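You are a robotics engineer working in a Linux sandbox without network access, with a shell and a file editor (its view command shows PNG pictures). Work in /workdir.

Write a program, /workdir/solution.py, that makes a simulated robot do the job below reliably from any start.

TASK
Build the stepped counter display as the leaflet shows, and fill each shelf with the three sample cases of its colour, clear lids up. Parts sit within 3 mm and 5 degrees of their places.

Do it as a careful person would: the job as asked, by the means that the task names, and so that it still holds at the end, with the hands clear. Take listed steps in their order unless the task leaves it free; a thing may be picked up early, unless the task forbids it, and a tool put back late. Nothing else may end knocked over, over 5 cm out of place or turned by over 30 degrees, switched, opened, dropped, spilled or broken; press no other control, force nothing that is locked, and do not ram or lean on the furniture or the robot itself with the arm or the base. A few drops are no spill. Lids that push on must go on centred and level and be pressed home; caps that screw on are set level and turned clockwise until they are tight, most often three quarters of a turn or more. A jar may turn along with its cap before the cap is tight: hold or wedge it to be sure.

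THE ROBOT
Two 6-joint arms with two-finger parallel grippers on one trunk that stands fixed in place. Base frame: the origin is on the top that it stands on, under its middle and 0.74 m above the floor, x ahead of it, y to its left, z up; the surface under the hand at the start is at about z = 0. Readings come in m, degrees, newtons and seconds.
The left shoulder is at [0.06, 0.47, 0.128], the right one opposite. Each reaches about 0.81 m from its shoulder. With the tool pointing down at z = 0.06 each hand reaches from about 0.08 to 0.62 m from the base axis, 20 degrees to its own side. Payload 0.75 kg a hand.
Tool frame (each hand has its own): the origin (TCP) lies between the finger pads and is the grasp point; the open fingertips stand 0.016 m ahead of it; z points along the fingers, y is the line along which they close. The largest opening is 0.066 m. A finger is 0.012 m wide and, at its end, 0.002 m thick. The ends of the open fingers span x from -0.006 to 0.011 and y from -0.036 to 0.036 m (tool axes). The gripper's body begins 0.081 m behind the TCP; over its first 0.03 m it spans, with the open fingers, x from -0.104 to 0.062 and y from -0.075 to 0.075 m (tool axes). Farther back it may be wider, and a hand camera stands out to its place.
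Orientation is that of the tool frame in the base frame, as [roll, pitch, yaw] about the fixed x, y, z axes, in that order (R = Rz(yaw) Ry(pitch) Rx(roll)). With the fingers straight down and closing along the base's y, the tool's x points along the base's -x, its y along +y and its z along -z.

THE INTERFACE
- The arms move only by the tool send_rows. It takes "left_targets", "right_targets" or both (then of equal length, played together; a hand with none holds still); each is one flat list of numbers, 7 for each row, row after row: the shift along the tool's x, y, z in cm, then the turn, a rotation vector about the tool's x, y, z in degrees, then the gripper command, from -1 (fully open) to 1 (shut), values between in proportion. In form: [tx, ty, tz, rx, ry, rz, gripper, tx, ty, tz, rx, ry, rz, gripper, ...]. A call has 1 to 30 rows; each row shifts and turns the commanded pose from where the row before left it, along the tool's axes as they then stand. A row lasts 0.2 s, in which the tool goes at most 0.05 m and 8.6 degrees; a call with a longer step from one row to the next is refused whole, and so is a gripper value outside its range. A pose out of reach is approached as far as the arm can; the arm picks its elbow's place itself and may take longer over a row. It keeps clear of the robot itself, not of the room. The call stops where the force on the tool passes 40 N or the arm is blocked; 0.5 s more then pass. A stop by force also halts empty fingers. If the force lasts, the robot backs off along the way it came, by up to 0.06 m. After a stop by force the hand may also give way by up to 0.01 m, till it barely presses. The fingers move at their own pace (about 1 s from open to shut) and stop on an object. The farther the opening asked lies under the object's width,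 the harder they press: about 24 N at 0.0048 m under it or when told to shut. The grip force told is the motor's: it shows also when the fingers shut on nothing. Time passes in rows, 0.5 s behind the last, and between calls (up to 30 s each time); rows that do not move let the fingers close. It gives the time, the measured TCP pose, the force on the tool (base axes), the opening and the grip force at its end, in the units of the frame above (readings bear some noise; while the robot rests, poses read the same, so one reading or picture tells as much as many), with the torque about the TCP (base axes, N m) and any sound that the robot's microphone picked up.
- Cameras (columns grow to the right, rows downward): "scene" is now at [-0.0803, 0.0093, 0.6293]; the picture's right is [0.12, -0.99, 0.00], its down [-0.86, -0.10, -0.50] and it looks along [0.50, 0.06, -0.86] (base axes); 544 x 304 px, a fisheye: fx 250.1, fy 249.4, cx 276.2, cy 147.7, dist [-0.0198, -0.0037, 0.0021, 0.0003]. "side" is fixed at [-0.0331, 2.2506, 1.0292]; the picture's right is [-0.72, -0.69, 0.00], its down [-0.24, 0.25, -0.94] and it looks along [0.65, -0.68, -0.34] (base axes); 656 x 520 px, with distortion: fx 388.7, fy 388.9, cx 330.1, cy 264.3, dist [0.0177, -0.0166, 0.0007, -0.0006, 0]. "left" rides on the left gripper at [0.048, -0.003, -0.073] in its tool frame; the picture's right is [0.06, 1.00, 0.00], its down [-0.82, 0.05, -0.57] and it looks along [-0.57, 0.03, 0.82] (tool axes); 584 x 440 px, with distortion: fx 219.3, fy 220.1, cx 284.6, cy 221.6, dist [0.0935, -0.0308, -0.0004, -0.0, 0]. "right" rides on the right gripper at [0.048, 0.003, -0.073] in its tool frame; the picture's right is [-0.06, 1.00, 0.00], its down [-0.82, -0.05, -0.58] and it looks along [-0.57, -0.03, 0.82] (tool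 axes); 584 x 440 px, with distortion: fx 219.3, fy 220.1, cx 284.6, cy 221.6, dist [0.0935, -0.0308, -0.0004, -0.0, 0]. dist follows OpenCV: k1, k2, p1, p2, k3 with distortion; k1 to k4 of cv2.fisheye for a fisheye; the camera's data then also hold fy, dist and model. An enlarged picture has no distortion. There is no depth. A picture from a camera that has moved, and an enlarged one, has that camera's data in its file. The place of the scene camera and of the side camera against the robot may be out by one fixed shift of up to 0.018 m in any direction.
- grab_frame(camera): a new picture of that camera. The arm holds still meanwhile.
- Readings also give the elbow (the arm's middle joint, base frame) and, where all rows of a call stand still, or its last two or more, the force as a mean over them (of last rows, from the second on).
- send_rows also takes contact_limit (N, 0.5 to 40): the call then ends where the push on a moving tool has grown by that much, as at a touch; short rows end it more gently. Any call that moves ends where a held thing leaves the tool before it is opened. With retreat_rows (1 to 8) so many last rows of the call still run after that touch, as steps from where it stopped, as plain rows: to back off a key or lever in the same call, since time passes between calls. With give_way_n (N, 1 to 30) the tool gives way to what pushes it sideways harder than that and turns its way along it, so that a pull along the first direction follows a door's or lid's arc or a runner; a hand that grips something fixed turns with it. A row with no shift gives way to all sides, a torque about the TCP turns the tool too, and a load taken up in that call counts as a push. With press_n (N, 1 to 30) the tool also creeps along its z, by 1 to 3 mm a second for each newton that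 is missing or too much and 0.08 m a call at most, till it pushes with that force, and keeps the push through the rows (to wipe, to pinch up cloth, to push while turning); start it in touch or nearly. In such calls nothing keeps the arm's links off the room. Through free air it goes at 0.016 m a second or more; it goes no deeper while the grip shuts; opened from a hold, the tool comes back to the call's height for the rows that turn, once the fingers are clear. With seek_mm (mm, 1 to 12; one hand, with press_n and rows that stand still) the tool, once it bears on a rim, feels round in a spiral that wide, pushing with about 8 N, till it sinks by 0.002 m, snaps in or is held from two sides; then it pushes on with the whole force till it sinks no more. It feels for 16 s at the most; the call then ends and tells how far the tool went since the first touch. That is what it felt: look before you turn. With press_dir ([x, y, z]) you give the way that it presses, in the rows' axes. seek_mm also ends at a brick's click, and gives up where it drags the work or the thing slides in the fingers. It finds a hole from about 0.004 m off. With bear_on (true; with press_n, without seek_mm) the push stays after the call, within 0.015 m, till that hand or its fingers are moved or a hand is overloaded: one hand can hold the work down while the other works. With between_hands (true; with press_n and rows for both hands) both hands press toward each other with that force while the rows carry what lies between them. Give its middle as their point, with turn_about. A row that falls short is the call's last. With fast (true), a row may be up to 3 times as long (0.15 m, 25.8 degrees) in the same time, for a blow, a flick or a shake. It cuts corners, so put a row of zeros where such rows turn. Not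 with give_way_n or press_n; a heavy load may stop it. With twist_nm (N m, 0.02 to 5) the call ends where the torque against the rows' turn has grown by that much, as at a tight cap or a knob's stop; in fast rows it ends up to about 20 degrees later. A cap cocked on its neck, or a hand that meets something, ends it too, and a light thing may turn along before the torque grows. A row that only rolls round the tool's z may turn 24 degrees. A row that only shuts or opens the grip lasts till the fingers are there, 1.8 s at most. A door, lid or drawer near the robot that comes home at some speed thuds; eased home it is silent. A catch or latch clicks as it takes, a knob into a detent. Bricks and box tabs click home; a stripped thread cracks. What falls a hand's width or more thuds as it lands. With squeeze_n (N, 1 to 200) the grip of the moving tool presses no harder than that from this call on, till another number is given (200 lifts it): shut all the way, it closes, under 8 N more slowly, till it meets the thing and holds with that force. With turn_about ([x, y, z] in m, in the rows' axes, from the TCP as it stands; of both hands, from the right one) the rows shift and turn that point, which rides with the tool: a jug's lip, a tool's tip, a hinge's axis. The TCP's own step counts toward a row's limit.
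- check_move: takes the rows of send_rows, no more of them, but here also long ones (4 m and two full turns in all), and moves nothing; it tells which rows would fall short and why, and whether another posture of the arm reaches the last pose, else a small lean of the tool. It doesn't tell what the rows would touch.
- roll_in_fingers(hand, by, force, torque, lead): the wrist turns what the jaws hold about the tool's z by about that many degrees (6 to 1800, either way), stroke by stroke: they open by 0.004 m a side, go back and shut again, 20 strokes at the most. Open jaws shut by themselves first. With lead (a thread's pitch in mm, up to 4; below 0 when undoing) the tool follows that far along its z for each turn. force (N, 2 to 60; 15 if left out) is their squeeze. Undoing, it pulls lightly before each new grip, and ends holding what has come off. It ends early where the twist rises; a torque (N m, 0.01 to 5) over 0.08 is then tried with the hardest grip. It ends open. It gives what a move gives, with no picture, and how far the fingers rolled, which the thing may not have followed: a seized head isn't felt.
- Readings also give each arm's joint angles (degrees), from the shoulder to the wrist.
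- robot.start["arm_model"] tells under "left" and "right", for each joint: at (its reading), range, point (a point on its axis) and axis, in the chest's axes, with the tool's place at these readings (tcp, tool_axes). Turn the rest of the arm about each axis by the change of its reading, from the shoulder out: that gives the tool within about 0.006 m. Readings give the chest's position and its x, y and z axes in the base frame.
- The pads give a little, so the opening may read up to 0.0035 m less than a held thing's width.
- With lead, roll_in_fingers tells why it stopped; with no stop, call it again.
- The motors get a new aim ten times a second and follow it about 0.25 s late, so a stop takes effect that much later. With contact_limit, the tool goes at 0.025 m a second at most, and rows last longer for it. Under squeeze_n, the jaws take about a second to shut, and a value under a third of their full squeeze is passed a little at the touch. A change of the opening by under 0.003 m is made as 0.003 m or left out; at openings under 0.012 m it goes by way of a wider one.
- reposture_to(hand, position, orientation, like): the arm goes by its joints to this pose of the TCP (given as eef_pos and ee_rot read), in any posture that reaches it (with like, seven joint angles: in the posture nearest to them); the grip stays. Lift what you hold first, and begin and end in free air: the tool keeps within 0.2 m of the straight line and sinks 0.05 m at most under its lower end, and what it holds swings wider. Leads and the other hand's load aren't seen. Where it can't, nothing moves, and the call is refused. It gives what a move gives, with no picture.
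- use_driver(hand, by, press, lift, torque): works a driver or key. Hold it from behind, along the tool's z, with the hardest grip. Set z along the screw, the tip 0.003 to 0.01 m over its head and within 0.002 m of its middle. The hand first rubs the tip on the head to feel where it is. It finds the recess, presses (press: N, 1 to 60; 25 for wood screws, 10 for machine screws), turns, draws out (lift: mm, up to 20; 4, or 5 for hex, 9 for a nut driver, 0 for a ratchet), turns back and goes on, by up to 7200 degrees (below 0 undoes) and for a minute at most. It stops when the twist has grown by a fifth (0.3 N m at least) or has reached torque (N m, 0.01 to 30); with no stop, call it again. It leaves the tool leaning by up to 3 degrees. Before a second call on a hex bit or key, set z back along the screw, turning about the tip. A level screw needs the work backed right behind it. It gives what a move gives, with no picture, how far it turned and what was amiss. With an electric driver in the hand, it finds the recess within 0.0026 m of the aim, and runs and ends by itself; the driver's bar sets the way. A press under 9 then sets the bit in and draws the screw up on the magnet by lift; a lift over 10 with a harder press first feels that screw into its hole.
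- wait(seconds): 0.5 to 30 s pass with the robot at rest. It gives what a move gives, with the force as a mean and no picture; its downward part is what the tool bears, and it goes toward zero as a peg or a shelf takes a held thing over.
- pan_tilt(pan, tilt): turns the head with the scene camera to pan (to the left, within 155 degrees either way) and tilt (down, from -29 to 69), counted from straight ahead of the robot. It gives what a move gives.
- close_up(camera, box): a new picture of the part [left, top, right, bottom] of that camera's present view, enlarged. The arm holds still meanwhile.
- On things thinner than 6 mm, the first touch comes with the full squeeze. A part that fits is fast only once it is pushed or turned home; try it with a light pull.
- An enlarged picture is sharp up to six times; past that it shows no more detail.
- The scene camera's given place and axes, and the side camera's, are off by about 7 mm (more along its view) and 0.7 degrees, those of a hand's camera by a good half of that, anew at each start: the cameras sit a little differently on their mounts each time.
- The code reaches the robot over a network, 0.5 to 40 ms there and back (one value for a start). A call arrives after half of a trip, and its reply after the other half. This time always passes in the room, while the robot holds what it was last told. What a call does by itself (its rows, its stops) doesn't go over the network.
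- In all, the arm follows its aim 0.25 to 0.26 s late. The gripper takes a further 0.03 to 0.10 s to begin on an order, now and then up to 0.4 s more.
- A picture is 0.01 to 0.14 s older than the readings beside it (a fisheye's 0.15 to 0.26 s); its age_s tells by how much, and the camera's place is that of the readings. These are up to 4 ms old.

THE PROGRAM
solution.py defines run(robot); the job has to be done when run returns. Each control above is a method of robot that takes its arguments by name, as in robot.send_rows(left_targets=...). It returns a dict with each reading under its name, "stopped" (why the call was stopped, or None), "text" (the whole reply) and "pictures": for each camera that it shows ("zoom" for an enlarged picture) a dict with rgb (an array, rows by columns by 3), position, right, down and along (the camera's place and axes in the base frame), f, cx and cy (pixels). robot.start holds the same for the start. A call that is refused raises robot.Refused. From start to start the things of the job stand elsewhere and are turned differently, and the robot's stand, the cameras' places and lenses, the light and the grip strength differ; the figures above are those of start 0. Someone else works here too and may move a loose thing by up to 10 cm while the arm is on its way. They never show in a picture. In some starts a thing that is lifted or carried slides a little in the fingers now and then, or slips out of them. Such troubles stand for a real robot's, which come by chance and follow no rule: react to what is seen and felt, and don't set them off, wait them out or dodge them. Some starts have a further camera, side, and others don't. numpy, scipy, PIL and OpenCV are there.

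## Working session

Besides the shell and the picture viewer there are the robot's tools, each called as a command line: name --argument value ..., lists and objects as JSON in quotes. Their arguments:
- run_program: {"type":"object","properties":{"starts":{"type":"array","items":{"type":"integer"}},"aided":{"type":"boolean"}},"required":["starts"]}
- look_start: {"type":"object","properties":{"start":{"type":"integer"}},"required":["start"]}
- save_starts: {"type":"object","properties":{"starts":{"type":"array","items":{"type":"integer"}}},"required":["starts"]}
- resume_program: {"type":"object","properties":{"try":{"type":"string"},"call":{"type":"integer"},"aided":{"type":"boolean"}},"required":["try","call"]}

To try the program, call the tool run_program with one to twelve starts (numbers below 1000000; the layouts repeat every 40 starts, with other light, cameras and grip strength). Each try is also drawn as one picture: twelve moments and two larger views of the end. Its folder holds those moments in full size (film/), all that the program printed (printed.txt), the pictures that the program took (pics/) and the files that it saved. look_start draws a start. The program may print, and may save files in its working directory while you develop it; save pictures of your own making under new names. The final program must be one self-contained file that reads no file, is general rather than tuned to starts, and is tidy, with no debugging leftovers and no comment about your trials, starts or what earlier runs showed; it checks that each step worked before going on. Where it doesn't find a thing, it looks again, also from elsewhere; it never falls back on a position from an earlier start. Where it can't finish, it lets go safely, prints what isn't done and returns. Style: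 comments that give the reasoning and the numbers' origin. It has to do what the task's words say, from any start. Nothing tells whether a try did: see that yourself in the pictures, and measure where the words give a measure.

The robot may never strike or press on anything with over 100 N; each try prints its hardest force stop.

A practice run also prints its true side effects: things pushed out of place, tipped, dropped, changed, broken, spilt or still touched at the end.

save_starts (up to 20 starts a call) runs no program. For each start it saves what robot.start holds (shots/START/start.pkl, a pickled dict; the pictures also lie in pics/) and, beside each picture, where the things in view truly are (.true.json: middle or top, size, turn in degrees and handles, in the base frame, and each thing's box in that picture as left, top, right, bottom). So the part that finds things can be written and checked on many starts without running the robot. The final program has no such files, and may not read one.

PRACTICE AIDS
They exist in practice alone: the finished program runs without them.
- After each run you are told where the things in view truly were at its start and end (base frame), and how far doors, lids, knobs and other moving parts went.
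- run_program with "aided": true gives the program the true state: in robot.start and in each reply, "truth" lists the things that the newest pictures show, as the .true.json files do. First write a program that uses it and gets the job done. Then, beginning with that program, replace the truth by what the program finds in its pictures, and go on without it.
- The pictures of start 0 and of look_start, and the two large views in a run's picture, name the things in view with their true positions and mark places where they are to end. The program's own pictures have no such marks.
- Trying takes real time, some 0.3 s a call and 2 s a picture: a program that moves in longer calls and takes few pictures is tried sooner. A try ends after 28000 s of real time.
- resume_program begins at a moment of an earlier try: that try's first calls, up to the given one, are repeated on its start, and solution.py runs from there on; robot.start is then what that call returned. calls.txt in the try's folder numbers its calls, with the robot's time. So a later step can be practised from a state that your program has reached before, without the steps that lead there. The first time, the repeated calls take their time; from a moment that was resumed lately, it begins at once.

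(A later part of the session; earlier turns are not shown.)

```bash
cd /workdir; cat src/f_scene.py src/g_plan.py
```

```text
from e_arm import *


# ------------------------------------------------------------------ finding the things

TABLE = np.array([[0.22, -0.56], [0.72, 0.56]])  # the part of the table's top where things are looked for
HOLDERS = {'cheek': (92, 8, 12), 'header': (8, 105, 25)}
# The parts, those first that hide others or stand free: name, colour and how many.
KINDS = [('shelf', 'yellow', 1), ('shelf', 'pink', 1), ('cheek', 'wood', 2), ('header', 'blue', 1), ('shelf', 'teal', 1),
         *(('case', colour, 3) for colour in STEPS)]
GRIPPED = {name for name, _, _ in KINDS}
LEVEL = spread((1, 1, 0.2), (0.05, 0.05, 0.5))  # how well a thing that stands level is known after a fit
SEATED = spread((0.4, 0.3, 0.2), (0.3, 0.1, 0.2))  # and a part on the display
# The share of a thing's edges that has to show where it is believed to be; about half of what a good view gives.
CLEAR = {'plinth': 0.38, 'cheek': 0.42, 'shelf': 0.5, 'case': 0.36, 'header': 0.45, 'tray': 0.4, 'easel': 0.25}


def on_table(point):
    return ((point[:2] > TABLE[0]) & (point[:2] < TABLE[1])).all()


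class Scene:
    """What is known of the things on the table. Their frame is that of the scene camera, set level."""

    def __init__(self, robot):
        self.robot = robot
        self.left, self.right = self.arms = Arm(robot, 'left'), Arm(robot, 'right')
        self.shapes = {'plinth': plinth_shape(), 'cheek': cheek_shape(), 'shelf': shelf_shape(), 'case': case_shape(),
                       'header': header_shape(), 'easel': easel_shape(),
                       'board': block_shape((-96, 96), (-103, 103), (0, BOARD))}
        self.things, self.views, self.doubted = [], [], []
        self.head = self.lens = self.white = None
        self.level = False

    def named(self, name, colour=None):
        return [thing for thing in self.things if thing.name == name and colour in (None, thing.colour)]

    @property
    def plinth(self):
        return self.named('plinth')[0]

    def blockers(self):
        return self.things + self.left.figure.bodies + self.right.figure.bodies

    def aim_head(self):
        # With this tilt the camera has the table's working part in the middle of its picture.
        self.robot.pan_tilt(pan=0, tilt=46)
        self.robot.wait(seconds=0.5)
        self.lens = self.robot.grab_frame(camera='scene')['pictures']['scene']
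        self.head = Body('head', local=pose(self.lens['position']))

    def scene_view(self, points, aspect=1.0, least=70):
        turn = pose(turn=camera_pose(self.lens)[:3, :3])
        box = box_around(carry(inv(self.head.T @ turn), points), self.lens, aspect, least)
        picture = self.robot.close_up(camera='scene', box=box)['pictures']['zoom']
        camera = Body('camera', local=pose(turn=camera_pose(picture)[:3, :3]), parent=self.head)
        if self.white is None:
            view = View(picture, camera)
            grid = np.stack(np.meshgrid(*np.linspace(*TABLE, 60).T, 0), -1)[:, :, 0]
            self.white = white_of(view.sample(view.rgb, view.project(grid)))
        return View(picture, camera, self.white)

    def hand_view(self, arm, points=None, least=130):
        """The hand camera's view of the points, or all of its view."""
        box = [0, 0, *arm.lens['rgb'].shape[1::-1]]
        if points is not None:
            eye = arm.mount.T @ pose(turn=arm.lens_pose[:3, :3])
            box = box_around(carry(inv(eye), points), arm.lens, box[3] / box[2], least)
        picture = self.robot.close_up(camera=arm.name, box=box)['pictures']['zoom']
        if arm.white is None:
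            arm.white = white_of(picture['rgb'].astype(float))
        camera = Body('camera', local=pose(turn=(inv(arm.reading.T) @ camera_pose(picture))[:3, :3]), parent=arm.mount)
        return View(picture, camera, arm.white)

    def find_fingers(self, arm):
        """The camera sits some mm off its given place; the open fingers show where it is."""
        fingers = arm.figure.fingers
        arm.note(self.robot.wait(seconds=0.5))
        view = self.hand_view(arm, carry(arm.hand.T, np.array(list(product((-15, 20), (-55, 55), (-5, 25)))) * MM))
        fit = Fit([(view, fingers)], {arm.mount: spread(4.5, 0.45)}, [])
        starts = [[pose(arm.lens_pose[:3, 3] + arm.lens_pose[:3, 2] * ahead * MM, rot('z', turn))]
                  for ahead, turn in product(range(-12, 13, 2), (-0.7, 0, 0.7))]
        return fit.search(view, fingers, 60, starts, keep=30).refine().quality()

    def wide_view(self):
        self.views.append(self.scene_view(np.array(list(product((0.12, 0.74), (-0.55, 0.55), (0,)))), 0.6))
        return self.views[-1]

    def closer(self, centre, reach):
        """A sharp view of everything within reach of the centre, from this survey's pictures if one has it."""
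        cube = np.array(list(product((-1, 1), (-1, 1), (-0.2, 0.4))))
        for view in self.views:
            if view.f > 700 and view.shows(centre + cube * reach):
                return view
        self.views.append(self.scene_view(centre + cube * max(1.1 * reach, 0.15)))
        return self.views[-1]

    def unexplained(self, view, thing):
        """The pixels of the thing's colour that no other thing accounts for, with letters and glints filled in."""
        # Wood and yellow are alike, and they also show in the print and in glints on other parts.
        others = [other for other in self.things if other.colour and not other.rides_on(thing)
                  and thing.colour in ('wood', 'yellow', other.colour)]
        size = 1 + int(view.f / 600)
        mask = cv2.morphologyEx(view.coloured(thing.colour).astype(np.uint8), cv2.MORPH_CLOSE, np.ones((4 * size - 1,) * 2))
        return mask & ~view.covered(others, grow=size)

    def blobs(self, thing):
        """Middles of the unexplained patches of the thing's colour, largest first."""
        patches = []
        for view in self.views:
            _, _, stats, middles = cv2.connectedComponentsWithStats(self.unexplained(view, thing))
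            points = view.on_level(middles[1:], thing.shape.middle[2])
            areas = stats[1:, cv2.CC_STAT_AREA] * (norm(points - view.camera.T[:3, 3]) / view.f) ** 2
            patches += [(a, p) for a, p in zip(areas, points) if a > 0.06 * thing.shape.radius ** 2 and on_table(p)]
        blobs = []
        for _, point in sorted(patches, key=lambda patch: -patch[0]):
            if all(norm(point - other) > 0.25 * thing.shape.radius + 0.005 for other in blobs):
                blobs.append(point)
        return blobs

    def colour_share(self, view, thing):
        """How much of what the view should show of a thing has its colour."""
        eye = view.camera.T[:3, 3]
        dots = carry(thing.T, thing.shape.painted)
        dots = dots[~hidden(dots, eye, [body for body in self.blockers() if body is not thing])]
        seen = view.sample(self.unexplained(view, thing), view.project(dots)[None]) if len(dots) else 0
        return np.sum(seen) / (len(dots) + 1)

    def family(self, thing):
        return [other for other in self.things if other.rides_on(thing) and other is not thing] + [thing]

    def floor_at(self, point):
        for tray in self.named('tray'):
            if (np.abs(carry(inv(tray.T), point)) < tray.shape.corners.max(0))[:2].all():
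                return TRAY_FLOOR * MM
        return 0.0

    def levelled(self, thing):
        """The thing's pose if it stands level on the table or its tray."""
        return flat(*thing.T[:2, 3], self.floor_at(thing.T[:3, 3]), yaw_of(thing.T))

    def settle(self, thing):
        """Sets right what is certain about a thing's pose, so that small errors cannot add up; gives the rest's spread."""
        if thing.askew:
            return spread(2.5, 4)
        thing.local = self.levelled(thing) if thing.parent is None else thing.seat
        return LEVEL if thing.parent is None else SEATED

    def forget(self, thing):
        self.things = [other for other in self.things if not other.rides_on(thing)]

    def match(self, thing, view, starts, reach):
        """Fits a thing that is within reach of one of these poses, and tells how much of its edge shows."""
        bodies = self.family(thing)
        height, tilt = (1, 0.15) if self.level else (12, 0.6)
        thing.local = starts[len(starts) // 2]
        fit = Fit([(view, bodies)], {thing: spread((300, 300, height), (tilt, tilt, 1000))}, {*self.blockers(), thing})
        radius = reach * view.f / norm(thing.T[:3, 3] - view.camera.T[:3, 3])
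        colour = {}
        if thing.colour:
            # Where another thing is, this one may be hidden.
            others = view.covered([other for other in self.things if other.colour and other not in bodies])
            colour = dict(paint=self.unexplained(view, thing) + 0.5 * others,
                          judge=lambda: self.colour_share(view, thing) ** 2)
        fit.search(view, bodies, radius, [[start] for start in starts], **colour)
        # Now that the turn is right, a second search settles where along its long edges the thing lies.
        return fit.search(view, bodies, 30, keep=3, **colour).refine().quality()

    def turns(self, thing, view, centre):
        """The thing's poses at the centre, turned every way; from one to the next its ends move by 6 pixels."""
        step = min(6 * norm(centre - view.camera.T[:3, 3]) / (view.f * thing.shape.radius) / DEG, 15)
        period = 360 / len(thing.shape.alike) if not any(t.colour for t in self.family(thing)[:-1]) else 360
        floor = self.floor_at(centre) if self.named('tray')[1:] else TRAY_FLOOR * MM
        return [flat(*centre[:2], floor, yaw) for yaw in np.arange(0, period, step)]

    def find(self, thing, given=None):
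        """Tries the unexplained patches of the thing's colour till it fits one. given: the only view to use."""
        shape, best = thing.shape, (0, thing.T)
        blobs = self.blobs(thing)[:5]
        # The near part of a thing may be hidden; then its middle lies nearer than that of its patch.
        for blob in blobs[:1] + [blob - (0.25 * shape.radius, 0, 0) for blob in blobs[:1]] + blobs[1:]:
            view = given or self.closer(blob, shape.radius + 0.01)
            quality = self.match(thing, view, self.turns(thing, view, blob), 0.015 + 0.35 * shape.radius)
            share = self.colour_share(view, thing)
            log(f'find {thing.name} {thing.colour} {(thing.T[:3, 3] / MM).round(1)} {yaw_of(thing.T):.0f} q{quality:.2f} c{share:.2f}')
            if share > 0.4 and quality > best[0] and on_table(thing.T[:3, 3]):
                best = quality, thing.T
            if best[0] > CLEAR[thing.name] + 0.12:
                break
        thing.local = best[1]
        return best[0] > CLEAR[thing.name]

    def find_new(self, name, colour, count=1, given=None):
        while len(self.named(name, colour)) < count:
            thing = Body(name, self.shapes[name], colour=colour)
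            if name in HOLDERS and not self.named('tray')[1:]:
                self.things.append(Body('holder', holder_shape(*HOLDERS[name]), parent=thing))
            if not self.find(thing, given):
                return self.forget(thing)
            self.things.append(thing)

    def refind(self, thing, reach):
        """Fits a thing, with all that is on it, within reach of where it was; tells whether it is there."""
        before = thing.local
        view = self.closer(thing.T[:3, 3], thing.shape.radius + reach) if thing.name != 'easel' else self.wide_view()
        turn = min(reach / thing.shape.radius / DEG, 30)
        starts = [before @ flat(0, 0, 0, yaw) for yaw in np.linspace(-turn, turn, 2 * int(turn / 3) + 3)]
        quality = self.match(thing, view, starts, reach)
        share = self.colour_share(view, thing) if thing.colour else 1
        there = quality > CLEAR[thing.name] and share > 0.3
        log(f'refind {thing.name} {thing.colour} q{quality:.2f} c{share:.2f}', show(inv(before) @ thing.local), '' if there else 'GONE')
        thing.local = self.levelled(thing) if there else before
        return there

    def check_display(self):
        """Doubts those of the display's uppermost parts that the scene camera does not see on their seats."""
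        parts = self.family(self.plinth)[:-1]
        if parts:
            view = self.scene_view(np.concatenate([carry(part.T, part.shape.corners) for part in parts]))
            for part in parts:
                self.settle(part)
            fit = Fit([(view, parts + [self.plinth])], {self.plinth: LEVEL, **{part: SEATED for part in parts}},
                      self.blockers()).refine()
            log('display', [(part.name[:2], round(float(fit.quality(part)), 2)) for part in parts])
            for part in parts:
                bears = any(other.parent is part or (part.name == 'cheek' and other.name == 'shelf') for other in parts)
                if not bears and fit.quality(part) < CLEAR[part.name] and fit.tally(part)[1] > 10 and part not in self.doubted:
                    self.doubted.append(part)
                    part.seat = None

    def survey(self):
        """Makes sure that each thing is where it was, and finds anew those that are not."""
        self.views = []
        self.wide_view()
        missing = []
        for thing in [thing for thing in self.things if thing.parent is None]:
            if not self.refind(thing, 0.008):
                missing.append(thing)
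        for thing in missing:
            if thing.name in GRIPPED:
                self.forget(thing)
        for thing in missing:
            if thing.name not in GRIPPED and not self.refind(thing, 0.11) and thing is self.plinth:
                before = thing.local
                if not self.find(thing):
                    thing.local = before
                    raise Lost(thing)
        self.check_display()
        for kind in KINDS:
            self.find_new(*kind)

    def find_easel(self):
        """The leaflet stands between the robot and the work, facing away."""
        easel = Body('easel', self.shapes['easel'])
        starts = [flat(x, y, 0, yaw) for x, y, yaw in product(np.arange(0.24, 0.39, 0.028), np.arange(-0.24, 0.25, 0.03),
                                                              range(-18, 19, 3))]
        quality = self.match(easel, self.views[0], starts, 0.028)
        log('easel', (easel.T[:3, 3] / MM).round(1), round(yaw_of(easel.T), 1), round(quality, 2))
        if quality > 0.25:
            self.things.append(easel)

    def find_tray(self, parts, half_y):
        """A tray lies under these parts and is turned as the first of them."""
        tray = Body('tray', tray_shape(half_y))
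        centre = np.mean([part.T[:3, 3] for part in parts], 0)
        view = self.closer(centre, 0.17)
        starts = [flat(*centre[:2], 0, yaw_of(parts[0].T) + turn) for turn in range(-6, 7, 2)]
        quality = self.match(tray, view, starts, 0.14)
        log('tray', (tray.T[:3, 3] / MM).round(1), round(yaw_of(tray.T), 1), round(quality, 2))
        if quality > 0.25:
            self.things.append(tray)

    def level_head(self):
        """Corrects the scene camera's height and tilt: the things' sizes are known and they stand level,
        the plinth on the table and the rest on trays."""
        things = [thing for thing in self.things if thing.parent is None]
        fit = Fit([(view, [thing for thing in things if view.shows(thing.T[:3, 3])]) for view in self.views],
                  {self.head: spread((0, 0, 14), (0.8, 0.8, 0)),
                   **{thing: spread((30, 30, 0.2), (0.05, 0.05, 3)) for thing in things}}, self.blockers())
        fit.believed[1:] = [flat(*thing.T[:2, 3], TRAY_FLOOR * MM * (thing.name != 'plinth'), yaw_of(thing.T))
                            for thing in things]
        fit.refine(((4, 1.8), (4, 1.5), (3, 1.0)))
        self.level = True
        log('head', (to_step(inv(fit.believed[0]) @ self.head.T) / [MM, MM, MM, DEG, DEG, DEG]).round(2))

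    def first_survey(self):
        self.wide_view()
        for kind in [('plinth', 'wood')] + KINDS[:3]:
            self.find_new(*kind)
        self.level_head()
        self.find_easel()
        self.find_tray(self.named('cheek'), 150)
        self.find_new('header', 'blue')
        self.find_new('shelf', 'teal')
        self.find_tray(self.named('shelf') + self.named('header'), 120)
        for holder in self.named('holder'):
            holder.put(holder.T, min(self.named('tray'), key=lambda tray: gap(tray.T, holder.T)[0], default=None))
        for kind in KINDS:
            self.find_new(*kind)
from f_scene import *


# ------------------------------------------------------------------ choosing grasps and paths

def holds(tips, headings, leans):
    """Tool poses in a thing's frame, each with a cost: later tips and larger leans are less liked."""
    return [(grasp(tip, heading, lean), 0.03 * rank + 0.004 * abs(lean) + 0.25 * (lean < 0))
            for (rank, tip), heading, lean in product(enumerate(tips), headings, leans)]


# For each part: its width between the fingers, the openings to come in with, and the ways to hold it.
# The fingers close across faces that stay free when it is seated, near its centre of mass.
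GRIPS = {
    'cheek': (6, (26,), holds([(-25, 0, 42), (-40, 0, 48), (-10, 0, 34)], (0, 180), (0, 8, 16, 24, 32))),
    'shelf': (48, (62, 57), holds([(0, 0, 3.5), (0, -15, 3.5), (0, -30, 3.5)], (90,), range(-30, 36, 5))),
    'case': (35, (52, 45), holds([(0, 0, 11)], (180,), range(0, 46, 5))),
    'header': (4, (24,), holds([(0, y, 52) for y in (0, -20, -40)], (90,), range(0, 46, 5))),
}
# The same for sliding: the plinth by a ridge, a shelf by the wall between two pockets.
SLIDES = {
    'plinth': (18.8, (40,), holds([(x, CHEEK_Y, 11.5) for x in (0, 35, -35, 70, -70)], (0, 180), (0, 12, 24))),
    'shelf': (17.6, (30,), holds([(0, 27, 7.5)], (0, 180), (16, 24, 32, 40))),
}
WALL = Body('wall', block_shape((-300, 900), (-700, -585), (0, 900)))


class Planner(Scene):
    def bulky(self, arm):
        """What the whole arm has to stay well clear of."""
        other = self.left if arm is self.right else self.right
        return self.named('easel') + [WALL] + other.figure.bodies

    def parts(self, but=None):
        return [thing for thing in self.things if thing.name != 'easel' and thing is not but]

    def ease(self, arm, T, opening, parts=None):
        """How well the arm can stand with its hand at T: 1 with room to spare, below 0 not at all."""
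        ease = min(arm.chain.slack(arm.chain.joints(T)) / 18, 1)
        if ease > 0:
            ease = min(ease, (arm.room(T, opening, self.bulky(arm), 28) - 8) / 20)
        if ease > 0:
            ease = min(ease, (arm.room(T, opening, self.parts() if parts is None else parts, 5) - 0.5) / 4.5)
        return ease

    def choose(self, arm, thing, seat):
        """The best way for the arm to take a thing and to set it on its seat.

        Gives the merit, the hand's pose in the thing's frame, the opening, and the seat as the thing will be turned.
        """
        _, openings, ways = GRIPS[thing.name]
        best = (0, None, None, None)
        for hold, cost in sorted(ways, key=lambda way: way[1]):
            if 1 - cost <= best[0]:
                break
            set_down, last = max(((self.ease(arm, seat @ turn @ hold, openings[-1], self.parts(thing)), turn)
                                  for turn in thing.shape.alike), key=lambda option: option[0])
            if set_down <= 0:
                continue
            for first, (rank, opening) in product(thing.shape.alike, enumerate(openings)):
                take = self.ease(arm, thing.T @ first @ hold, opening)
                merit = (0.7 * min(take, set_down) + 0.15 * (take + set_down)) * (1 - cost - 0.1 * rank)
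                if take > 0 and merit > best[0]:
                    best = merit, first @ hold, opening, seat @ last @ inv(first)
        return best

    def load_of(self, arm):
        return (arm.held.shape, inv(arm.hand.T) @ arm.held.T) if arm.held else None

    def hover_over(self, arm, T, least=30):
        """The lowest pose over T from which the arm's unknown errors cannot bring it into touch with anything."""
        for height in np.arange(least, 121, 10) * MM:
            above = arm.chain.raised(T, T[2, 3] + height)
            if arm.room(above, arm.asked, self.parts(arm.held), 16, self.load_of(arm)) >= 16:
                break
        return above

    def route(self, arm, goal):
        """Poses that lead up, over and down to the goal: the lowest way with 25 mm to spare, or the roomiest."""
        chain, start = arm.chain, arm.hand.T
        obstacles, load = self.parts(arm.held) + self.bulky(arm), self.load_of(arm)
        options = []
        for height in max(start[2, 3], goal[2, 3]) + np.array([0, 0.02, 0.04, 0.06, 0.09, 0.12, 0.15]):
            tops = [chain.raised(T, height) for T in (start, goal)]
            postures = chain.between(*(chain.joints(T) for T in tops), 20, 10)
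            room = 25
            for q in postures:
                room = arm.room(chain.tool(q), arm.asked, obstacles, room, load)
            options.append((room - 20 * height, tops + [goal]))
            if room >= 25:
                break
        return max(options, key=lambda option: option[0])[1]

    # ---- where the plinth should stand, and how it gets there

    def plinth_room(self, T):
        """How far (mm) the plinth's board at T is from trays, easel and loose things."""
        others = [thing for thing in self.things if not thing.rides_on(self.plinth) and thing.name != 'holder']
        return clearance([Body('board', self.shapes['board'], T)], others, 12 * MM) / MM

    def best_stand(self, for_cheeks):
        """The free pose of the plinth that best suits the arms, and its merit (1: ample, 0: tight).

        The left arm sets the cheeks, with the grooves pointing at it. Then the right arm sets the shelves,
        their length pointing at it, and the left arm fills them from the front.
        """
        if for_cheeks:
            jobs = [(self.left, grasp((-25, y, BOARD + 42), 0, 16)) for y in (-CHEEK_Y, CHEEK_Y)]
            yaws = range(-90, -19, 10)
        else:
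            front, _, back = [np.array([x, 0, BOARD + tread]) for x, tread in STEPS.values()]
            jobs = [(self.right, grasp(shelf + (0, 0, 3.5), -90, 25)) for shelf in (front, back)]
            jobs += [(self.left, grasp(back + (0, y, 15), 180, 35)) for y in POCKETS[:2]]
            yaws = range(110, 171, 10)

        def slack(T):
            return min(arm.chain.slack(arm.chain.joints(T @ hand)) for arm, hand in jobs) / 40

        stands = [flat(x, y, 0, yaw) for x, y, yaw in product(np.arange(0.42, 0.57, 0.01), np.arange(-0.1, 0.06, 0.01), yaws)]
        best = (-np.inf, None)
        for merit, T in sorted(((slack(T), T) for T in stands), key=lambda stand: -stand[0]):
            if merit <= best[0]:
                break
            merit = min(merit, (self.plinth_room(T) - 4) / 8 + 0.3)
            for arm, hand in jobs:
                if merit > best[0]:
                    merit = min(merit, (arm.room(T @ hand, 45, self.named('easel'), 40) - 8) / 32)
            best = max(best, (merit, T), key=lambda stand: stand[0])
        return best

    def plinth_way(self, goal, turn):
        """Poses of the plinth from here to the goal, turning by so many degrees and dodging what is near."""
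        start = self.plinth.T
        count = int(max(gap(start, goal)[0] / 15, abs(turn) / 10)) + 1
        dodges = sorted((np.array([x, y, 0]) * MM for x, y in product(range(0, 25, 6), range(-30, 31, 5))), key=norm)
        way = [start]
        for part in np.arange(1, count + 1) / count:
            T = flat(*(start[:2, 3] * (1 - part) + goal[:2, 3] * part), 0, yaw_of(start) + turn * part)
            best = (-np.inf, T)
            for dodge in dodges:
                best = max(best, (min(self.plinth_room(shifted(T, dodge)), 6), shifted(T, dodge)), key=lambda b: b[0])
                if best[0] >= 6:
                    break
            way.append(best[1])
        return way

    def best_stroke(self, thing, way):
        """The arm and the hold that slide a thing farthest along its way, and how many steps of it they manage."""
        _, (opening,), ways = SLIDES[thing.name]
        fixed = [other for other in self.parts() if not other.rides_on(thing)]
        riders = [Body(rider.name, rider.shape, way[0] @ inv(thing.T) @ rider.T) for rider in self.family(thing)[:-1]]
        best = (0, None, None, 0)
        for arm, (hold, cost), turn in product(self.arms, ways, thing.shape.alike):
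            hands = [T @ turn @ hold for T in way]
            postures = np.array([arm.chain.joints(T) for T in hands])
            fine = np.array([arm.chain.slack(q) > 6 for q in postures])
            fine[1:] &= np.abs(np.diff(postures, axis=0)).max(1) < 40
            count = np.cumprod(fine).sum() - 1
            if count - cost <= best[0] or self.ease(arm, hands[0], opening, fixed + riders) < 0.3:
                continue
            count = next((k for k in range(count) if self.ease(arm, hands[k + 1], opening, fixed) < 0.3), count)
            if count - cost > best[0]:
                best = count - cost, arm, turn @ hold, count
        return best[1:]

    def plinth_turn(self, goal, period):
        """Which way round to turn the plinth: the one that leaves least undone, then the one with fewer strokes."""
        short = wrap(yaw_of(goal) - yaw_of(self.plinth.T), period)
        options = []
        for turn in (short, short - np.sign(short) * period):
            way, strokes, count = self.plinth_way(goal, turn), 0, 1
            while count and len(way) > 1:
                count = self.best_stroke(self.plinth, way)[2]
                way, strokes = way[count:], strokes + 1
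            options.append((max(len(way), 2), strokes, abs(turn), turn))
        return min(options)[-1]

    def best_push(self, easel, far):
        """The arm, and its poses before and after, that push the easel back by so many mm with shut fingers.

        They touch the board low down, lest it tip, and at its middle, lest it turn.
        """
        best = (0, None, None, None)
        for arm, z, heading, lean in product(self.arms, (25, 50), (0, 180), range(-30, 31, 10)):
            # The board leans back by 30 degrees, and a fingertip reaches 6 mm from its middle.
            touch = grasp((6 - z * np.tan(30 * DEG), 0, z), heading, lean)
            before, after = (easel.T @ shifted(touch, (ahead * MM, 0, 0)) for ahead in (18, -far))
            merit = min(self.ease(arm, before, 0), arm.chain.slack(arm.chain.joints(after)) / 18) * (1 - z / 200)
            if merit > best[0] and arm.room(after, 0, self.parts(), 5) >= 5:
                best = merit, arm, before, after
        return best[1:]
```

```bash
cd /workdir; cat src/e_arm.py; cat src/a_geom.py; cat dev/lg
```

```text
from b_chain import *
from d_shapes import *


# ------------------------------------------------------------------ an arm

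OPEN = 66  # mm


class Trouble(Exception):
    """A step did not go as planned; the caller looks again and tries anew."""


class Lost(Trouble):
    def __init__(self, thing):
        super().__init__(f'the {thing.name} is not where it was')
        self.thing = thing


class BadHold(Trouble):
    """The held part has to be set down and taken anew."""


class Figure:
    """The solids of an arm, for telling what it hides and what it would touch."""

    def __init__(self, chain, parent=None):
        self.chain = chain
        self.hand = Body('hand', hand_shape(), parent=parent)
        self.fingers = [Body('finger', finger_shape(side), parent=self.hand) for side in (-1, 1)]
        self.links = [Body('upper arm', upper_arm_shape()), Body('forearm', forearm_shape())]
        self.gripper = [self.hand] + self.fingers
        self.bodies = self.gripper + self.links

    def follow(self, opening):
        """Sets fingers and links to go with the hand's pose."""
        for finger, side in zip(self.fingers, (-1, 1)):
            finger.local = pose((0, side * opening / 2 * MM, 0))
        for link, T in zip(self.links, self.chain.links(self.chain.joints(self.hand.T))):
            link.local = T


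class Arm:
    """Moves a hand to true poses.

    Three poses differ: the command, the reading (which trails the command, as the joints are soft) and
    the true pose (which is off from the reading by a bias that the hand's camera measures).
    """

    def __init__(self, robot, name):
        self.robot, self.name = robot, name
        self.side = 1 if name == 'left' else -1
        self.chain = Chain(self.side)
        self.reading = Body('reading')
        self.figure, self.ghost = Figure(self.chain, self.reading), Figure(self.chain)
        self.hand = self.figure.hand
        self.pads = Body('pads', local=pose(TIP), parent=self.hand)  # a held thing rides on these
        self.held, self.origin, self.asked = None, None, OPEN  # origin: where the held thing was taken, and off what
        self.bias, self.biases = np.eye(4), []  # a shift and a turn about the TCP, both in base axes
        self.note(robot.start)
        self.command = self.reading.T
        self.lens = robot.start['pictures'][name]
        self.lens_pose = inv(self.reading.T) @ camera_pose(self.lens)
        self.mount = Body('camera mount', local=pose(self.lens_pose[:3, 3]), parent=self.hand)
        self.white = None

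    def note(self, reply):
        turn = Rotation.from_euler('xyz', reply[self.name + '_ee_rot'], degrees=True).as_matrix()
        self.reading.local = pose(reply[self.name + '_eef_pos'], turn)
        self.hand.put(pose(self.reading.T[:3, 3] + self.bias[:3, 3], self.bias[:3, :3] @ turn), self.reading)
        self.opening = reply[self.name + '_gripper_width'] / MM
        self.figure.follow(self.opening)

    def remember_bias(self):
        true, read = self.hand.T, self.reading.T
        self.bias = pose(true[:3, 3] - read[:3, 3], true[:3, :3] @ read[:3, :3].T)
        self.biases.append((true, self.bias))

    def recall_bias(self, T):
        """Takes the bias that was measured nearest to this pose; a degree counts as much as 2 mm."""
        if self.biases:
            self.bias = min(self.biases[::-1], key=lambda record: np.dot(gap(record[0], T), (1, 2)))[1]

    def joints_for(self, T):
        """What the joints read when the hand is truly at T."""
        return self.chain.joints(pose(T[:3, 3] - self.bias[:3, 3], self.bias[:3, :3].T @ T[:3, :3]))

    def lag(self, q, way=0):
        """By how much the joints stand past their aim: gravity pulls them on, friction holds them back on their way."""
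        elbow_out = norm((self.chain.links(q)[1][:3, 3] - self.chain.shoulder)[:2])
        sag = np.array([0, 0.62 + 3.1 * elbow_out, 0.4, 0, 0.2, 0])
        friction = np.array([0.15, 0.45 + 1.6 * elbow_out, 0.4, 0.2, 0.2, 0.1])
        return sag - friction * np.tanh(np.asarray(way) / 0.3)

    def follow(self, poses, lead=0, step_mm=25):
        """Takes the hand through these true poses without feedback. lead: degrees to add against a load."""
        q, stops = self.chain.joints(self.reading.T), []
        for T in poses:
            onward = self.joints_for(T)
            if np.abs(onward - q).max() > 0.1:
                stops += [stop - self.lag(stop, onward - q) + lead for stop in (q, onward)]
            q = onward
        self.swing(stops or [q - self.lag(q)], step_mm)

    def shift(self, by, step_mm=10):
        """Moves the hand straight by so many mm from where it is."""
        self.follow([shifted(self.hand.T, np.array(by) * MM * part) for part in (0.25, 0.5, 1)], step_mm=step_mm)

    def relax(self):
        """Takes away any push, so that the hand does not spring aside when it lets go."""
        self.follow([])

    def reposture(self, T):
        """Moves by the joints, after which the command is known exactly."""
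        angles = Rotation.from_matrix(T[:3, :3]).as_euler('xyz', degrees=True)
        self.note(self.robot.reposture_to(hand=self.name, position=T[:3, 3].tolist(), orientation=angles.tolist()))
        self.command = T

    def play(self, poses, step_mm=45, step_degrees=8):
        """Commands these poses, one a row; a longer step than given is split."""
        grip = float(np.clip(1 - 2 * self.asked / OPEN, -1, 1))
        rows = []
        for T in poses:
            way, start = to_step(inv(self.command) @ T), self.command
            count = int(max(np.divide(gap(start, T), (step_mm, step_degrees)))) + 1
            for k in range(count):
                onward = start @ from_step(way * (k + 1) / count)
                step, self.command = to_step(inv(self.command) @ onward), onward
                rows.append([*(step[:3] * 100), *(step[3:] / DEG), grip])
        for first in range(0, len(rows), 30):
            reply = self.robot.send_rows(**{self.name + '_targets': np.ravel(rows[first:first + 30]).tolist()})
            self.note(reply)
            if reply['stopped']:
                self.reposture(self.reading.T)
                raise Trouble(f'the {self.name} arm stopped: {reply["stopped"]}')

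    def line(self, T, step_mm=10):
        """Moves the command straight to T."""
        self.play([T], step_mm, 4)

    def push(self, by, step_mm=10):
        """Shifts the command by so many mm."""
        self.line(shifted(self.command, np.array(by) * MM), step_mm)

    def swing(self, stops, step_mm=25):
        """Moves the command by the joints through these postures."""
        poses, q = [], self.chain.joints(self.command)
        for stop in stops:
            poses += [self.chain.tool(between) for between in self.chain.between(q, stop, step_mm, 6)]
            q = stop
        self.play(poses)

    def grip(self, opening):
        self.asked = opening
        self.play([self.command])

    def feels(self, width):
        """Whether the shut fingers hold something that wide; their pads give by a millimetre or more."""
        return max(width - 4.5, width / 3) < self.opening < width + 2.5

    def correct(self, body, goal, near_degrees):
        """One correction of the command toward the goal for a body that rides on the hand.

        Turns shake the joints, so there is none while the angle is good enough.
        """
        at = body.T[:3, 3]
        by = 0.75 * (goal[:3, 3] - at)
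        askew = gap(body.T, goal)[1] > near_degrees
        turn = Rotation.from_matrix(goal[:3, :3] @ body.T[:3, :3].T) ** (0.85 * askew)
        lever = self.hand.T[:3, 3] - at
        self.line(pose(self.command[:3, 3] + by + turn.apply(lever) - lever, turn.as_matrix() @ self.command[:3, :3]))

    def steer(self, goal, near_mm=1.0, near_degrees=1.0, tries=8, body=None, upright=0.5):
        """Corrects till the hand, or a body on it, is at the goal, and tells whether it got there.

        A miss in height counts less (upright), as the shoulder's friction is the greatest.
        """
        body = body or self.hand
        for _ in range(tries):
            log('  steer', show(inv(goal) @ body.T))
            if norm((goal[:3, 3] - body.T[:3, 3]) * (1, 1, upright)) < near_mm * MM and gap(body.T, goal)[1] < near_degrees:
                return True
            self.correct(body, goal, near_degrees)
        return False

    def room(self, T, opening, obstacles, enough, load=None):
        """The clearance (mm) of the arm with its hand at T. load: a held shape and its pose in the hand."""
        self.ghost.hand.local = T
        self.ghost.follow(opening)
        carried = [Body('load', *load, parent=self.ghost.hand)] if load else []
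        return clearance(self.ghost.bodies + carried, obstacles, enough * MM) / MM
from functools import cached_property
from itertools import combinations, product

import cv2
import numpy as np
from scipy.ndimage import gaussian_filter1d
from scipy.spatial import ConvexHull
from scipy.spatial.transform import Rotation

MM = 0.001
DEG = np.pi / 180
UP = np.array([0.0, 0.0, 1.0])


# ------------------------------------------------------------------ poses (4 x 4 matrices, metres)

def pose(at=(0, 0, 0), turn=None):
    T = np.eye(4)
    T[:3, 3] = at
    if turn is not None:
        T[:3, :3] = turn
    return T


def rot(axis, degrees):
    c, s = np.cos(degrees * DEG), np.sin(degrees * DEG)
    return np.array({'x': [[1, 0, 0], [0, c, -s], [0, s, c]],
                     'y': [[c, 0, s], [0, 1, 0], [-s, 0, c]],
                     'z': [[c, -s, 0], [s, c, 0], [0, 0, 1]]}[axis], float)


def flat(x, y, z, yaw):
    """The pose of a thing that stands level."""
    return pose((x, y, z), rot('z', yaw))


def inv(T):
    return pose(-T[:3, :3].T @ T[:3, 3], T[:3, :3].T)


def carry(T, points):
    return np.asarray(points, float) @ T[:3, :3].T + T[:3, 3]


def from_step(step):
    return pose(step[:3], Rotation.from_rotvec(step[3:]).as_matrix())


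def to_step(T):
    return np.r_[T[:3, 3], Rotation.from_matrix(T[:3, :3]).as_rotvec()]


def shifted(T, by):
    return pose(T[:3, 3] + by, T[:3, :3])


def yaw_of(T):
    return np.arctan2(T[1, 0], T[0, 0]) / DEG


def tilt_of(T):
    return np.arccos(np.clip(T[2, 2], -1, 1)) / DEG


def wrap(degrees, period=360):
    return (degrees + period / 2) % period - period / 2


def norm(v):
    return np.linalg.norm(v, axis=-1)


def unit(v):
    v = np.asarray(v, float)
    return v / np.maximum(norm(v), 1e-12)[..., None]


def gap(A, B):
    """Distance in mm and angle in degrees between two poses."""
    step = to_step(inv(A) @ B)
    return norm(step[:3]) / MM, norm(step[3:]) / DEG


def spread(xyz_mm, turn_degrees):
    """Standard deviations of a pose along and about its own axes."""
    return np.r_[np.broadcast_to(xyz_mm, 3) * MM, np.broadcast_to(turn_degrees, 3) * DEG] + 1e-7


def log(*words):
    with open('log.txt', 'a') as file:
        print(*words, file=file)


def show(T):
    return (to_step(T) / [MM, MM, MM, DEG, DEG, DEG]).round(1).tolist()
#!/bin/bash
# lg RUN[:start] [pattern] : the log without steering lines
r=${1%%:*}; s='*'; [[ $1 == *:* ]] && s=${1##*:}
grep -v "steer\|   ov \|  drag" /workdir/runs/$(printf %03d $r)_start$s/log.txt | grep -E "${2:-.}" | sed 's/, / /g' | cut -c1-${3:-210}
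```

run_program --starts '[0,10,5,3]'

```text
start 0: the program ran to its end; ended at 571 s after 478 calls; force stops 0; side effects: none; picture: runs/039_start0/film.png
truly, at the start (base frame, m): display plinth middle [0.52, 0.017, 0.011], turned 100.0 degrees; stepped cheek middle [0.53, 0.187, 0.055], turned 90.0 degrees; stepped cheek middle [0.53, 0.235, 0.055], turned 90.0 degrees; display shelf middle [0.562, -0.266, 0.009], turned 102.0 degrees; sample case middle [0.53, 0.345, 0.013], turned 83.0 degrees; sample case middle [0.605, 0.285, 0.013], turned 83.0 degrees; sample case middle [0.364, 0.391, 0.009], turned 147.0 degrees; display shelf middle [0.49, -0.282, 0.009], turned 102.0 degrees; sample case middle [0.605, 0.405, 0.013], turned 93.0 degrees; sample case middle [0.427, 0.28, 0.013], turned -6.0 degrees; sample case middle [0.53, 0.285, 0.013], turned 98.0 degrees; display shelf middle [0.635, -0.251, 0.009], turned 102.0 degrees; sample case middle [0.469, 0.39, 0.013], turned 44.0 degrees; sample case middle [0.552, 0.422, 0.013], turned 163.0 degrees; sample case middle [0.605, 0.345, 0.013], turned 88.0 degrees; header sign middle [0.429, -0.294, 0.042], turned 102.0 degrees
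truly, at the end (base frame, m): display plinth middle [0.455, 0.0, 0.011], turned -141.0 degrees; stepped cheek middle [0.523, 0.056, 0.06], turned -141.0 degrees; stepped cheek middle [0.387, -0.056, 0.06], turned -141.0 degrees; display shelf middle [0.562, -0.266, 0.009], turned 102.0 degrees; sample case middle [0.53, 0.345, 0.013], turned 83.0 degrees; sample case middle [0.605, 0.285, 0.013], turned 83.0 degrees; sample case middle [0.364, 0.391, 0.009], turned 147.0 degrees; display shelf middle [0.49, -0.282, 0.009], turned 102.0 degrees; sample case middle [0.605, 0.405, 0.013], turned 93.0 degrees; sample case middle [0.427, 0.28, 0.013], turned -6.0 degrees; sample case middle [0.53, 0.285, 0.013], turned 98.0 degrees; display shelf middle [0.635, -0.251, 0.009], turned 102.0 degrees; sample case middle [0.469, 0.39, 0.013], turned 44.0 degrees; sample case middle [0.552, 0.422, 0.013], turned 163.0 degrees; sample case middle [0.605, 0.345, 0.013], turned 88.0 degrees; header sign middle [0.429, -0.294, 0.042], turned 102.0 degrees
Trying again: the plinth is not where it was
Trying again: the fingers do not get round the plinth
Trying again: the fingers do not get round the plinth
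Trying again: the fingers do not get round the plinth
Trying again: the fingers do not get round the plinth
Trying again: the fingers missed the plinth
Trying again: no hand can slide the shelf
Trying again: no hand can slide the shelf
Giving up: no hand can slide the shelf
Not in place: pink shelf, teal shelf, yellow shelf, pink case, pink case, pink case, teal case, teal case, teal case, yellow case, yellow case, yellow case, blue header

start 10: the program ran to its end; ended at 356 s after 363 calls; force stops 0; side effects: none; picture: runs/039_start10/film.png
truly, at the start (base frame, m): display plinth middle [0.522, 0.014, 0.011], turned 94.0 degrees; stepped cheek middle [0.53, 0.187, 0.055], turned 90.0 degrees; stepped cheek middle [0.53, 0.235, 0.055], turned 90.0 degrees; display shelf middle [0.547, -0.284, 0.009], turned 77.0 degrees; sample case middle [0.489, 0.335, 0.013], turned -175.0 degrees; sample case middle [0.569, 0.278, 0.013], turned 104.0 degrees; sample case middle [0.432, 0.414, 0.013], turned 13.0 degrees; display shelf middle [0.475, -0.268, 0.009], turned 77.0 degrees; sample case middle [0.605, 0.405, 0.013], turned 93.0 degrees; sample case middle [0.369, 0.278, 0.009], turned -88.0 degrees; sample case middle [0.426, 0.284, 0.013], turned 112.0 degrees; display shelf middle [0.62, -0.3, 0.009], turned 77.0 degrees; sample case middle [0.365, 0.388, 0.009], turned -65.0 degrees; sample case middle [0.516, 0.427, 0.013], turned -130.0 degrees; sample case middle [0.605, 0.345, 0.013], turned 88.0 degrees; header sign middle [0.415, -0.255, 0.042], turned 77.0 degrees
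truly, at the end (base frame, m): display plinth middle [0.488, 0.009, 0.011], turned -135.0 degrees; stepped cheek middle [0.55, 0.072, 0.06], turned -135.0 degrees; stepped cheek middle [0.426, -0.053, 0.06], turned -135.0 degrees; display shelf middle [0.547, -0.284, 0.009], turned 77.0 degrees; sample case middle [0.489, 0.335, 0.013], turned -175.0 degrees; sample case middle [0.569, 0.278, 0.013], turned 104.0 degrees; sample case middle [0.432, 0.414, 0.013], turned 13.0 degrees; display shelf middle [0.475, -0.268, 0.009], turned 77.0 degrees; sample case middle [0.605, 0.405, 0.013], turned 93.0 degrees; sample case middle [0.369, 0.278, 0.009], turned -88.0 degrees; sample case middle [0.426, 0.284, 0.013], turned 112.0 degrees; display shelf middle [0.62, -0.3, 0.009], turned 77.0 degrees; sample case middle [0.365, 0.388, 0.009], turned -65.0 degrees; sample case middle [0.516, 0.427, 0.013], turned -130.0 degrees; sample case middle [0.605, 0.345, 0.013], turned 88.0 degrees; header sign middle [0.415, -0.255, 0.042], turned 77.0 degrees
Trying again: no hand can slide the shelf
Trying again: no hand can slide the shelf
Trying again: no hand can slide the shelf
Trying again: no hand can slide the shelf
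Trying again: no hand can slide the shelf
Trying again: no hand can slide the shelf
Trying again: no hand can slide the shelf
Trying again: no hand can slide the shelf
Giving up: no hand can slide the shelf
Not in place: pink shelf, teal shelf, yellow shelf, pink case, pink case, pink case, teal case, teal case, teal case, yellow case, yellow case, yellow case, blue header

start 5: the program ran to its end; ended at 1645 s after 1244 calls; force stops 2, the hardest at 58 N; side effects: none; picture: runs/039_start5/film.png
truly, at the start (base frame, m): display plinth middle [0.618, 0.015, 0.011], turned -83.0 degrees; stepped cheek middle [0.53, 0.187, 0.055], turned 90.0 degrees; stepped cheek middle [0.53, 0.235, 0.055], turned 90.0 degrees; display shelf middle [0.526, -0.262, 0.009], turned 90.0 degrees; sample case middle [0.367, 0.315, 0.009], turned 11.0 degrees; sample case middle [0.51, 0.327, 0.013], turned -99.0 degrees; sample case middle [0.455, 0.405, 0.013], turned 83.0 degrees; display shelf middle [0.452, -0.261, 0.009], turned 90.0 degrees; sample case middle [0.605, 0.405, 0.013], turned 93.0 degrees; sample case middle [0.455, 0.285, 0.013], turned 93.0 degrees; sample case middle [0.36, 0.394, 0.009], turned -61.0 degrees; display shelf middle [0.6, -0.262, 0.009], turned 90.0 degrees; sample case middle [0.455, 0.345, 0.013], turned 98.0 degrees; sample case middle [0.515, 0.385, 0.013], turned 165.0 degrees; sample case middle [0.586, 0.349, 0.013], turned 159.0 degrees; header sign middle [0.39, -0.261, 0.042], turned 90.0 degrees
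truly, at the end (base frame, m): display plinth middle [0.512, 0.01, 0.011], turned 47.0 degrees; stepped cheek middle [0.451, -0.054, 0.06], turned -133.0 degrees; stepped cheek middle [0.572, 0.074, 0.06], turned -133.0 degrees; display shelf middle [0.542, -0.263, 0.009], turned 86.0 degrees; sample case middle [0.367, 0.315, 0.009], turned 11.0 degrees; sample case middle [0.512, 0.331, 0.013], turned -99.0 degrees; sample case middle [0.456, 0.409, 0.013], turned 83.0 degrees; display shelf middle [0.469, -0.258, 0.009], turned 86.0 degrees; sample case middle [0.606, 0.409, 0.013], turned 93.0 degrees; sample case middle [0.457, 0.289, 0.013], turned 93.0 degrees; sample case middle [0.36, 0.394, 0.009], turned -61.0 degrees; display shelf middle [0.616, -0.268, 0.009], turned 86.0 degrees; sample case middle [0.457, 0.349, 0.013], turned 98.0 degrees; sample case middle [0.517, 0.389, 0.013], turned 165.0 degrees; sample case middle [0.588, 0.353, 0.013], turned 159.0 degrees; header sign middle [0.407, -0.253, 0.042], turned 86.0 degrees
Trying again: the fingers missed the plinth
Trying again: the fingers missed the plinth
Trying again: the fingers missed the plinth
Trying again: the fingers missed the plinth
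Trying again: no hand can bring the pink shelf to its place
Trying again: no hand can bring the pink shelf to its place
Trying again: the right arm stopped: stopped in row 6 (right hand): the force on the tool passed its limit at 58 N (the readings are from after the stop); the commanded pose is now the measured one
Trying again: no hand can bring the pink shelf to its place
Trying again: no hand can bring the pink shelf to its place
Trying again: the plinth is not where it was
Trying again: the right arm stopped: stopped in row 28 (right hand): the force on the tool passed its limit at 47 N (the readings are from after the stop); the commanded pose is now the measured one
Trying again: the fingers missed the plinth
Giving up: the fingers missed the plinth
Not in place: pink shelf, teal shelf, yellow shelf, pink case, pink case, pink case, teal case, teal case, teal case, yellow case, yellow case, yellow case, blue header

start 3: the program ran to its end; ended at 366 s after 397 calls; force stops 0; side effects: none; picture: runs/039_start3/film.png
truly, at the start (base frame, m): display plinth middle [0.513, -0.043, 0.011], turned 87.0 degrees; stepped cheek middle [0.53, 0.137, 0.055], turned 90.0 degrees; stepped cheek middle [0.53, 0.185, 0.055], turned 90.0 degrees; display shelf middle [0.546, -0.344, 0.009], turned 98.0 degrees; sample case middle [0.521, 0.317, 0.013], turned -127.0 degrees; sample case middle [0.605, 0.235, 0.013], turned 83.0 degrees; sample case middle [0.455, 0.355, 0.013], turned 83.0 degrees; display shelf middle [0.473, -0.353, 0.009], turned 98.0 degrees; sample case middle [0.586, 0.345, 0.013], turned 88.0 degrees; sample case middle [0.455, 0.235, 0.013], turned 93.0 degrees; sample case middle [0.53, 0.235, 0.013], turned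 98.0 degrees; display shelf middle [0.619, -0.334, 0.009], turned 98.0 degrees; sample case middle [0.455, 0.295, 0.013], turned 98.0 degrees; sample case middle [0.361, 0.233, 0.009], turned 82.0 degrees; sample case middle [0.605, 0.295, 0.013], turned 88.0 degrees; header sign middle [0.411, -0.362, 0.042], turned 98.0 degrees
truly, at the end (base frame, m): display plinth middle [0.447, -0.041, 0.011], turned -150.0 degrees; stepped cheek middle [0.371, -0.085, 0.06], turned -150.0 degrees; stepped cheek middle [0.523, 0.003, 0.06], turned -150.0 degrees; display shelf middle [0.546, -0.344, 0.009], turned 98.0 degrees; sample case middle [0.521, 0.317, 0.013], turned -127.0 degrees; sample case middle [0.605, 0.235, 0.013], turned 83.0 degrees; sample case middle [0.455, 0.355, 0.013], turned 83.0 degrees; display shelf middle [0.473, -0.353, 0.009], turned 98.0 degrees; sample case middle [0.586, 0.345, 0.013], turned 88.0 degrees; sample case middle [0.455, 0.235, 0.013], turned 93.0 degrees; sample case middle [0.53, 0.235, 0.013], turned 98.0 degrees; display shelf middle [0.619, -0.334, 0.009], turned 98.0 degrees; sample case middle [0.455, 0.295, 0.013], turned 98.0 degrees; sample case middle [0.361, 0.233, 0.009], turned 82.0 degrees; sample case middle [0.605, 0.295, 0.013], turned 88.0 degrees; header sign middle [0.411, -0.362, 0.042], turned 98.0 degrees
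Trying again: no hand can bring the pink shelf to its place
Trying again: no hand can bring the pink shelf to its place
Trying again: no hand can bring the pink shelf to its place
Trying again: no hand can bring the pink shelf to its place
Trying again: no hand can bring the pink shelf to its place
Trying again: no hand can bring the pink shelf to its place
Trying again: no hand can bring the pink shelf to its place
Trying again: no hand can bring the pink shelf to its place
Giving up: no hand can bring the pink shelf to its place
Not in place: pink shelf, teal shelf, yellow shelf, pink case, pink case, pink case, teal case, teal case, teal case, yellow case, yellow case, yellow case, blue header
```

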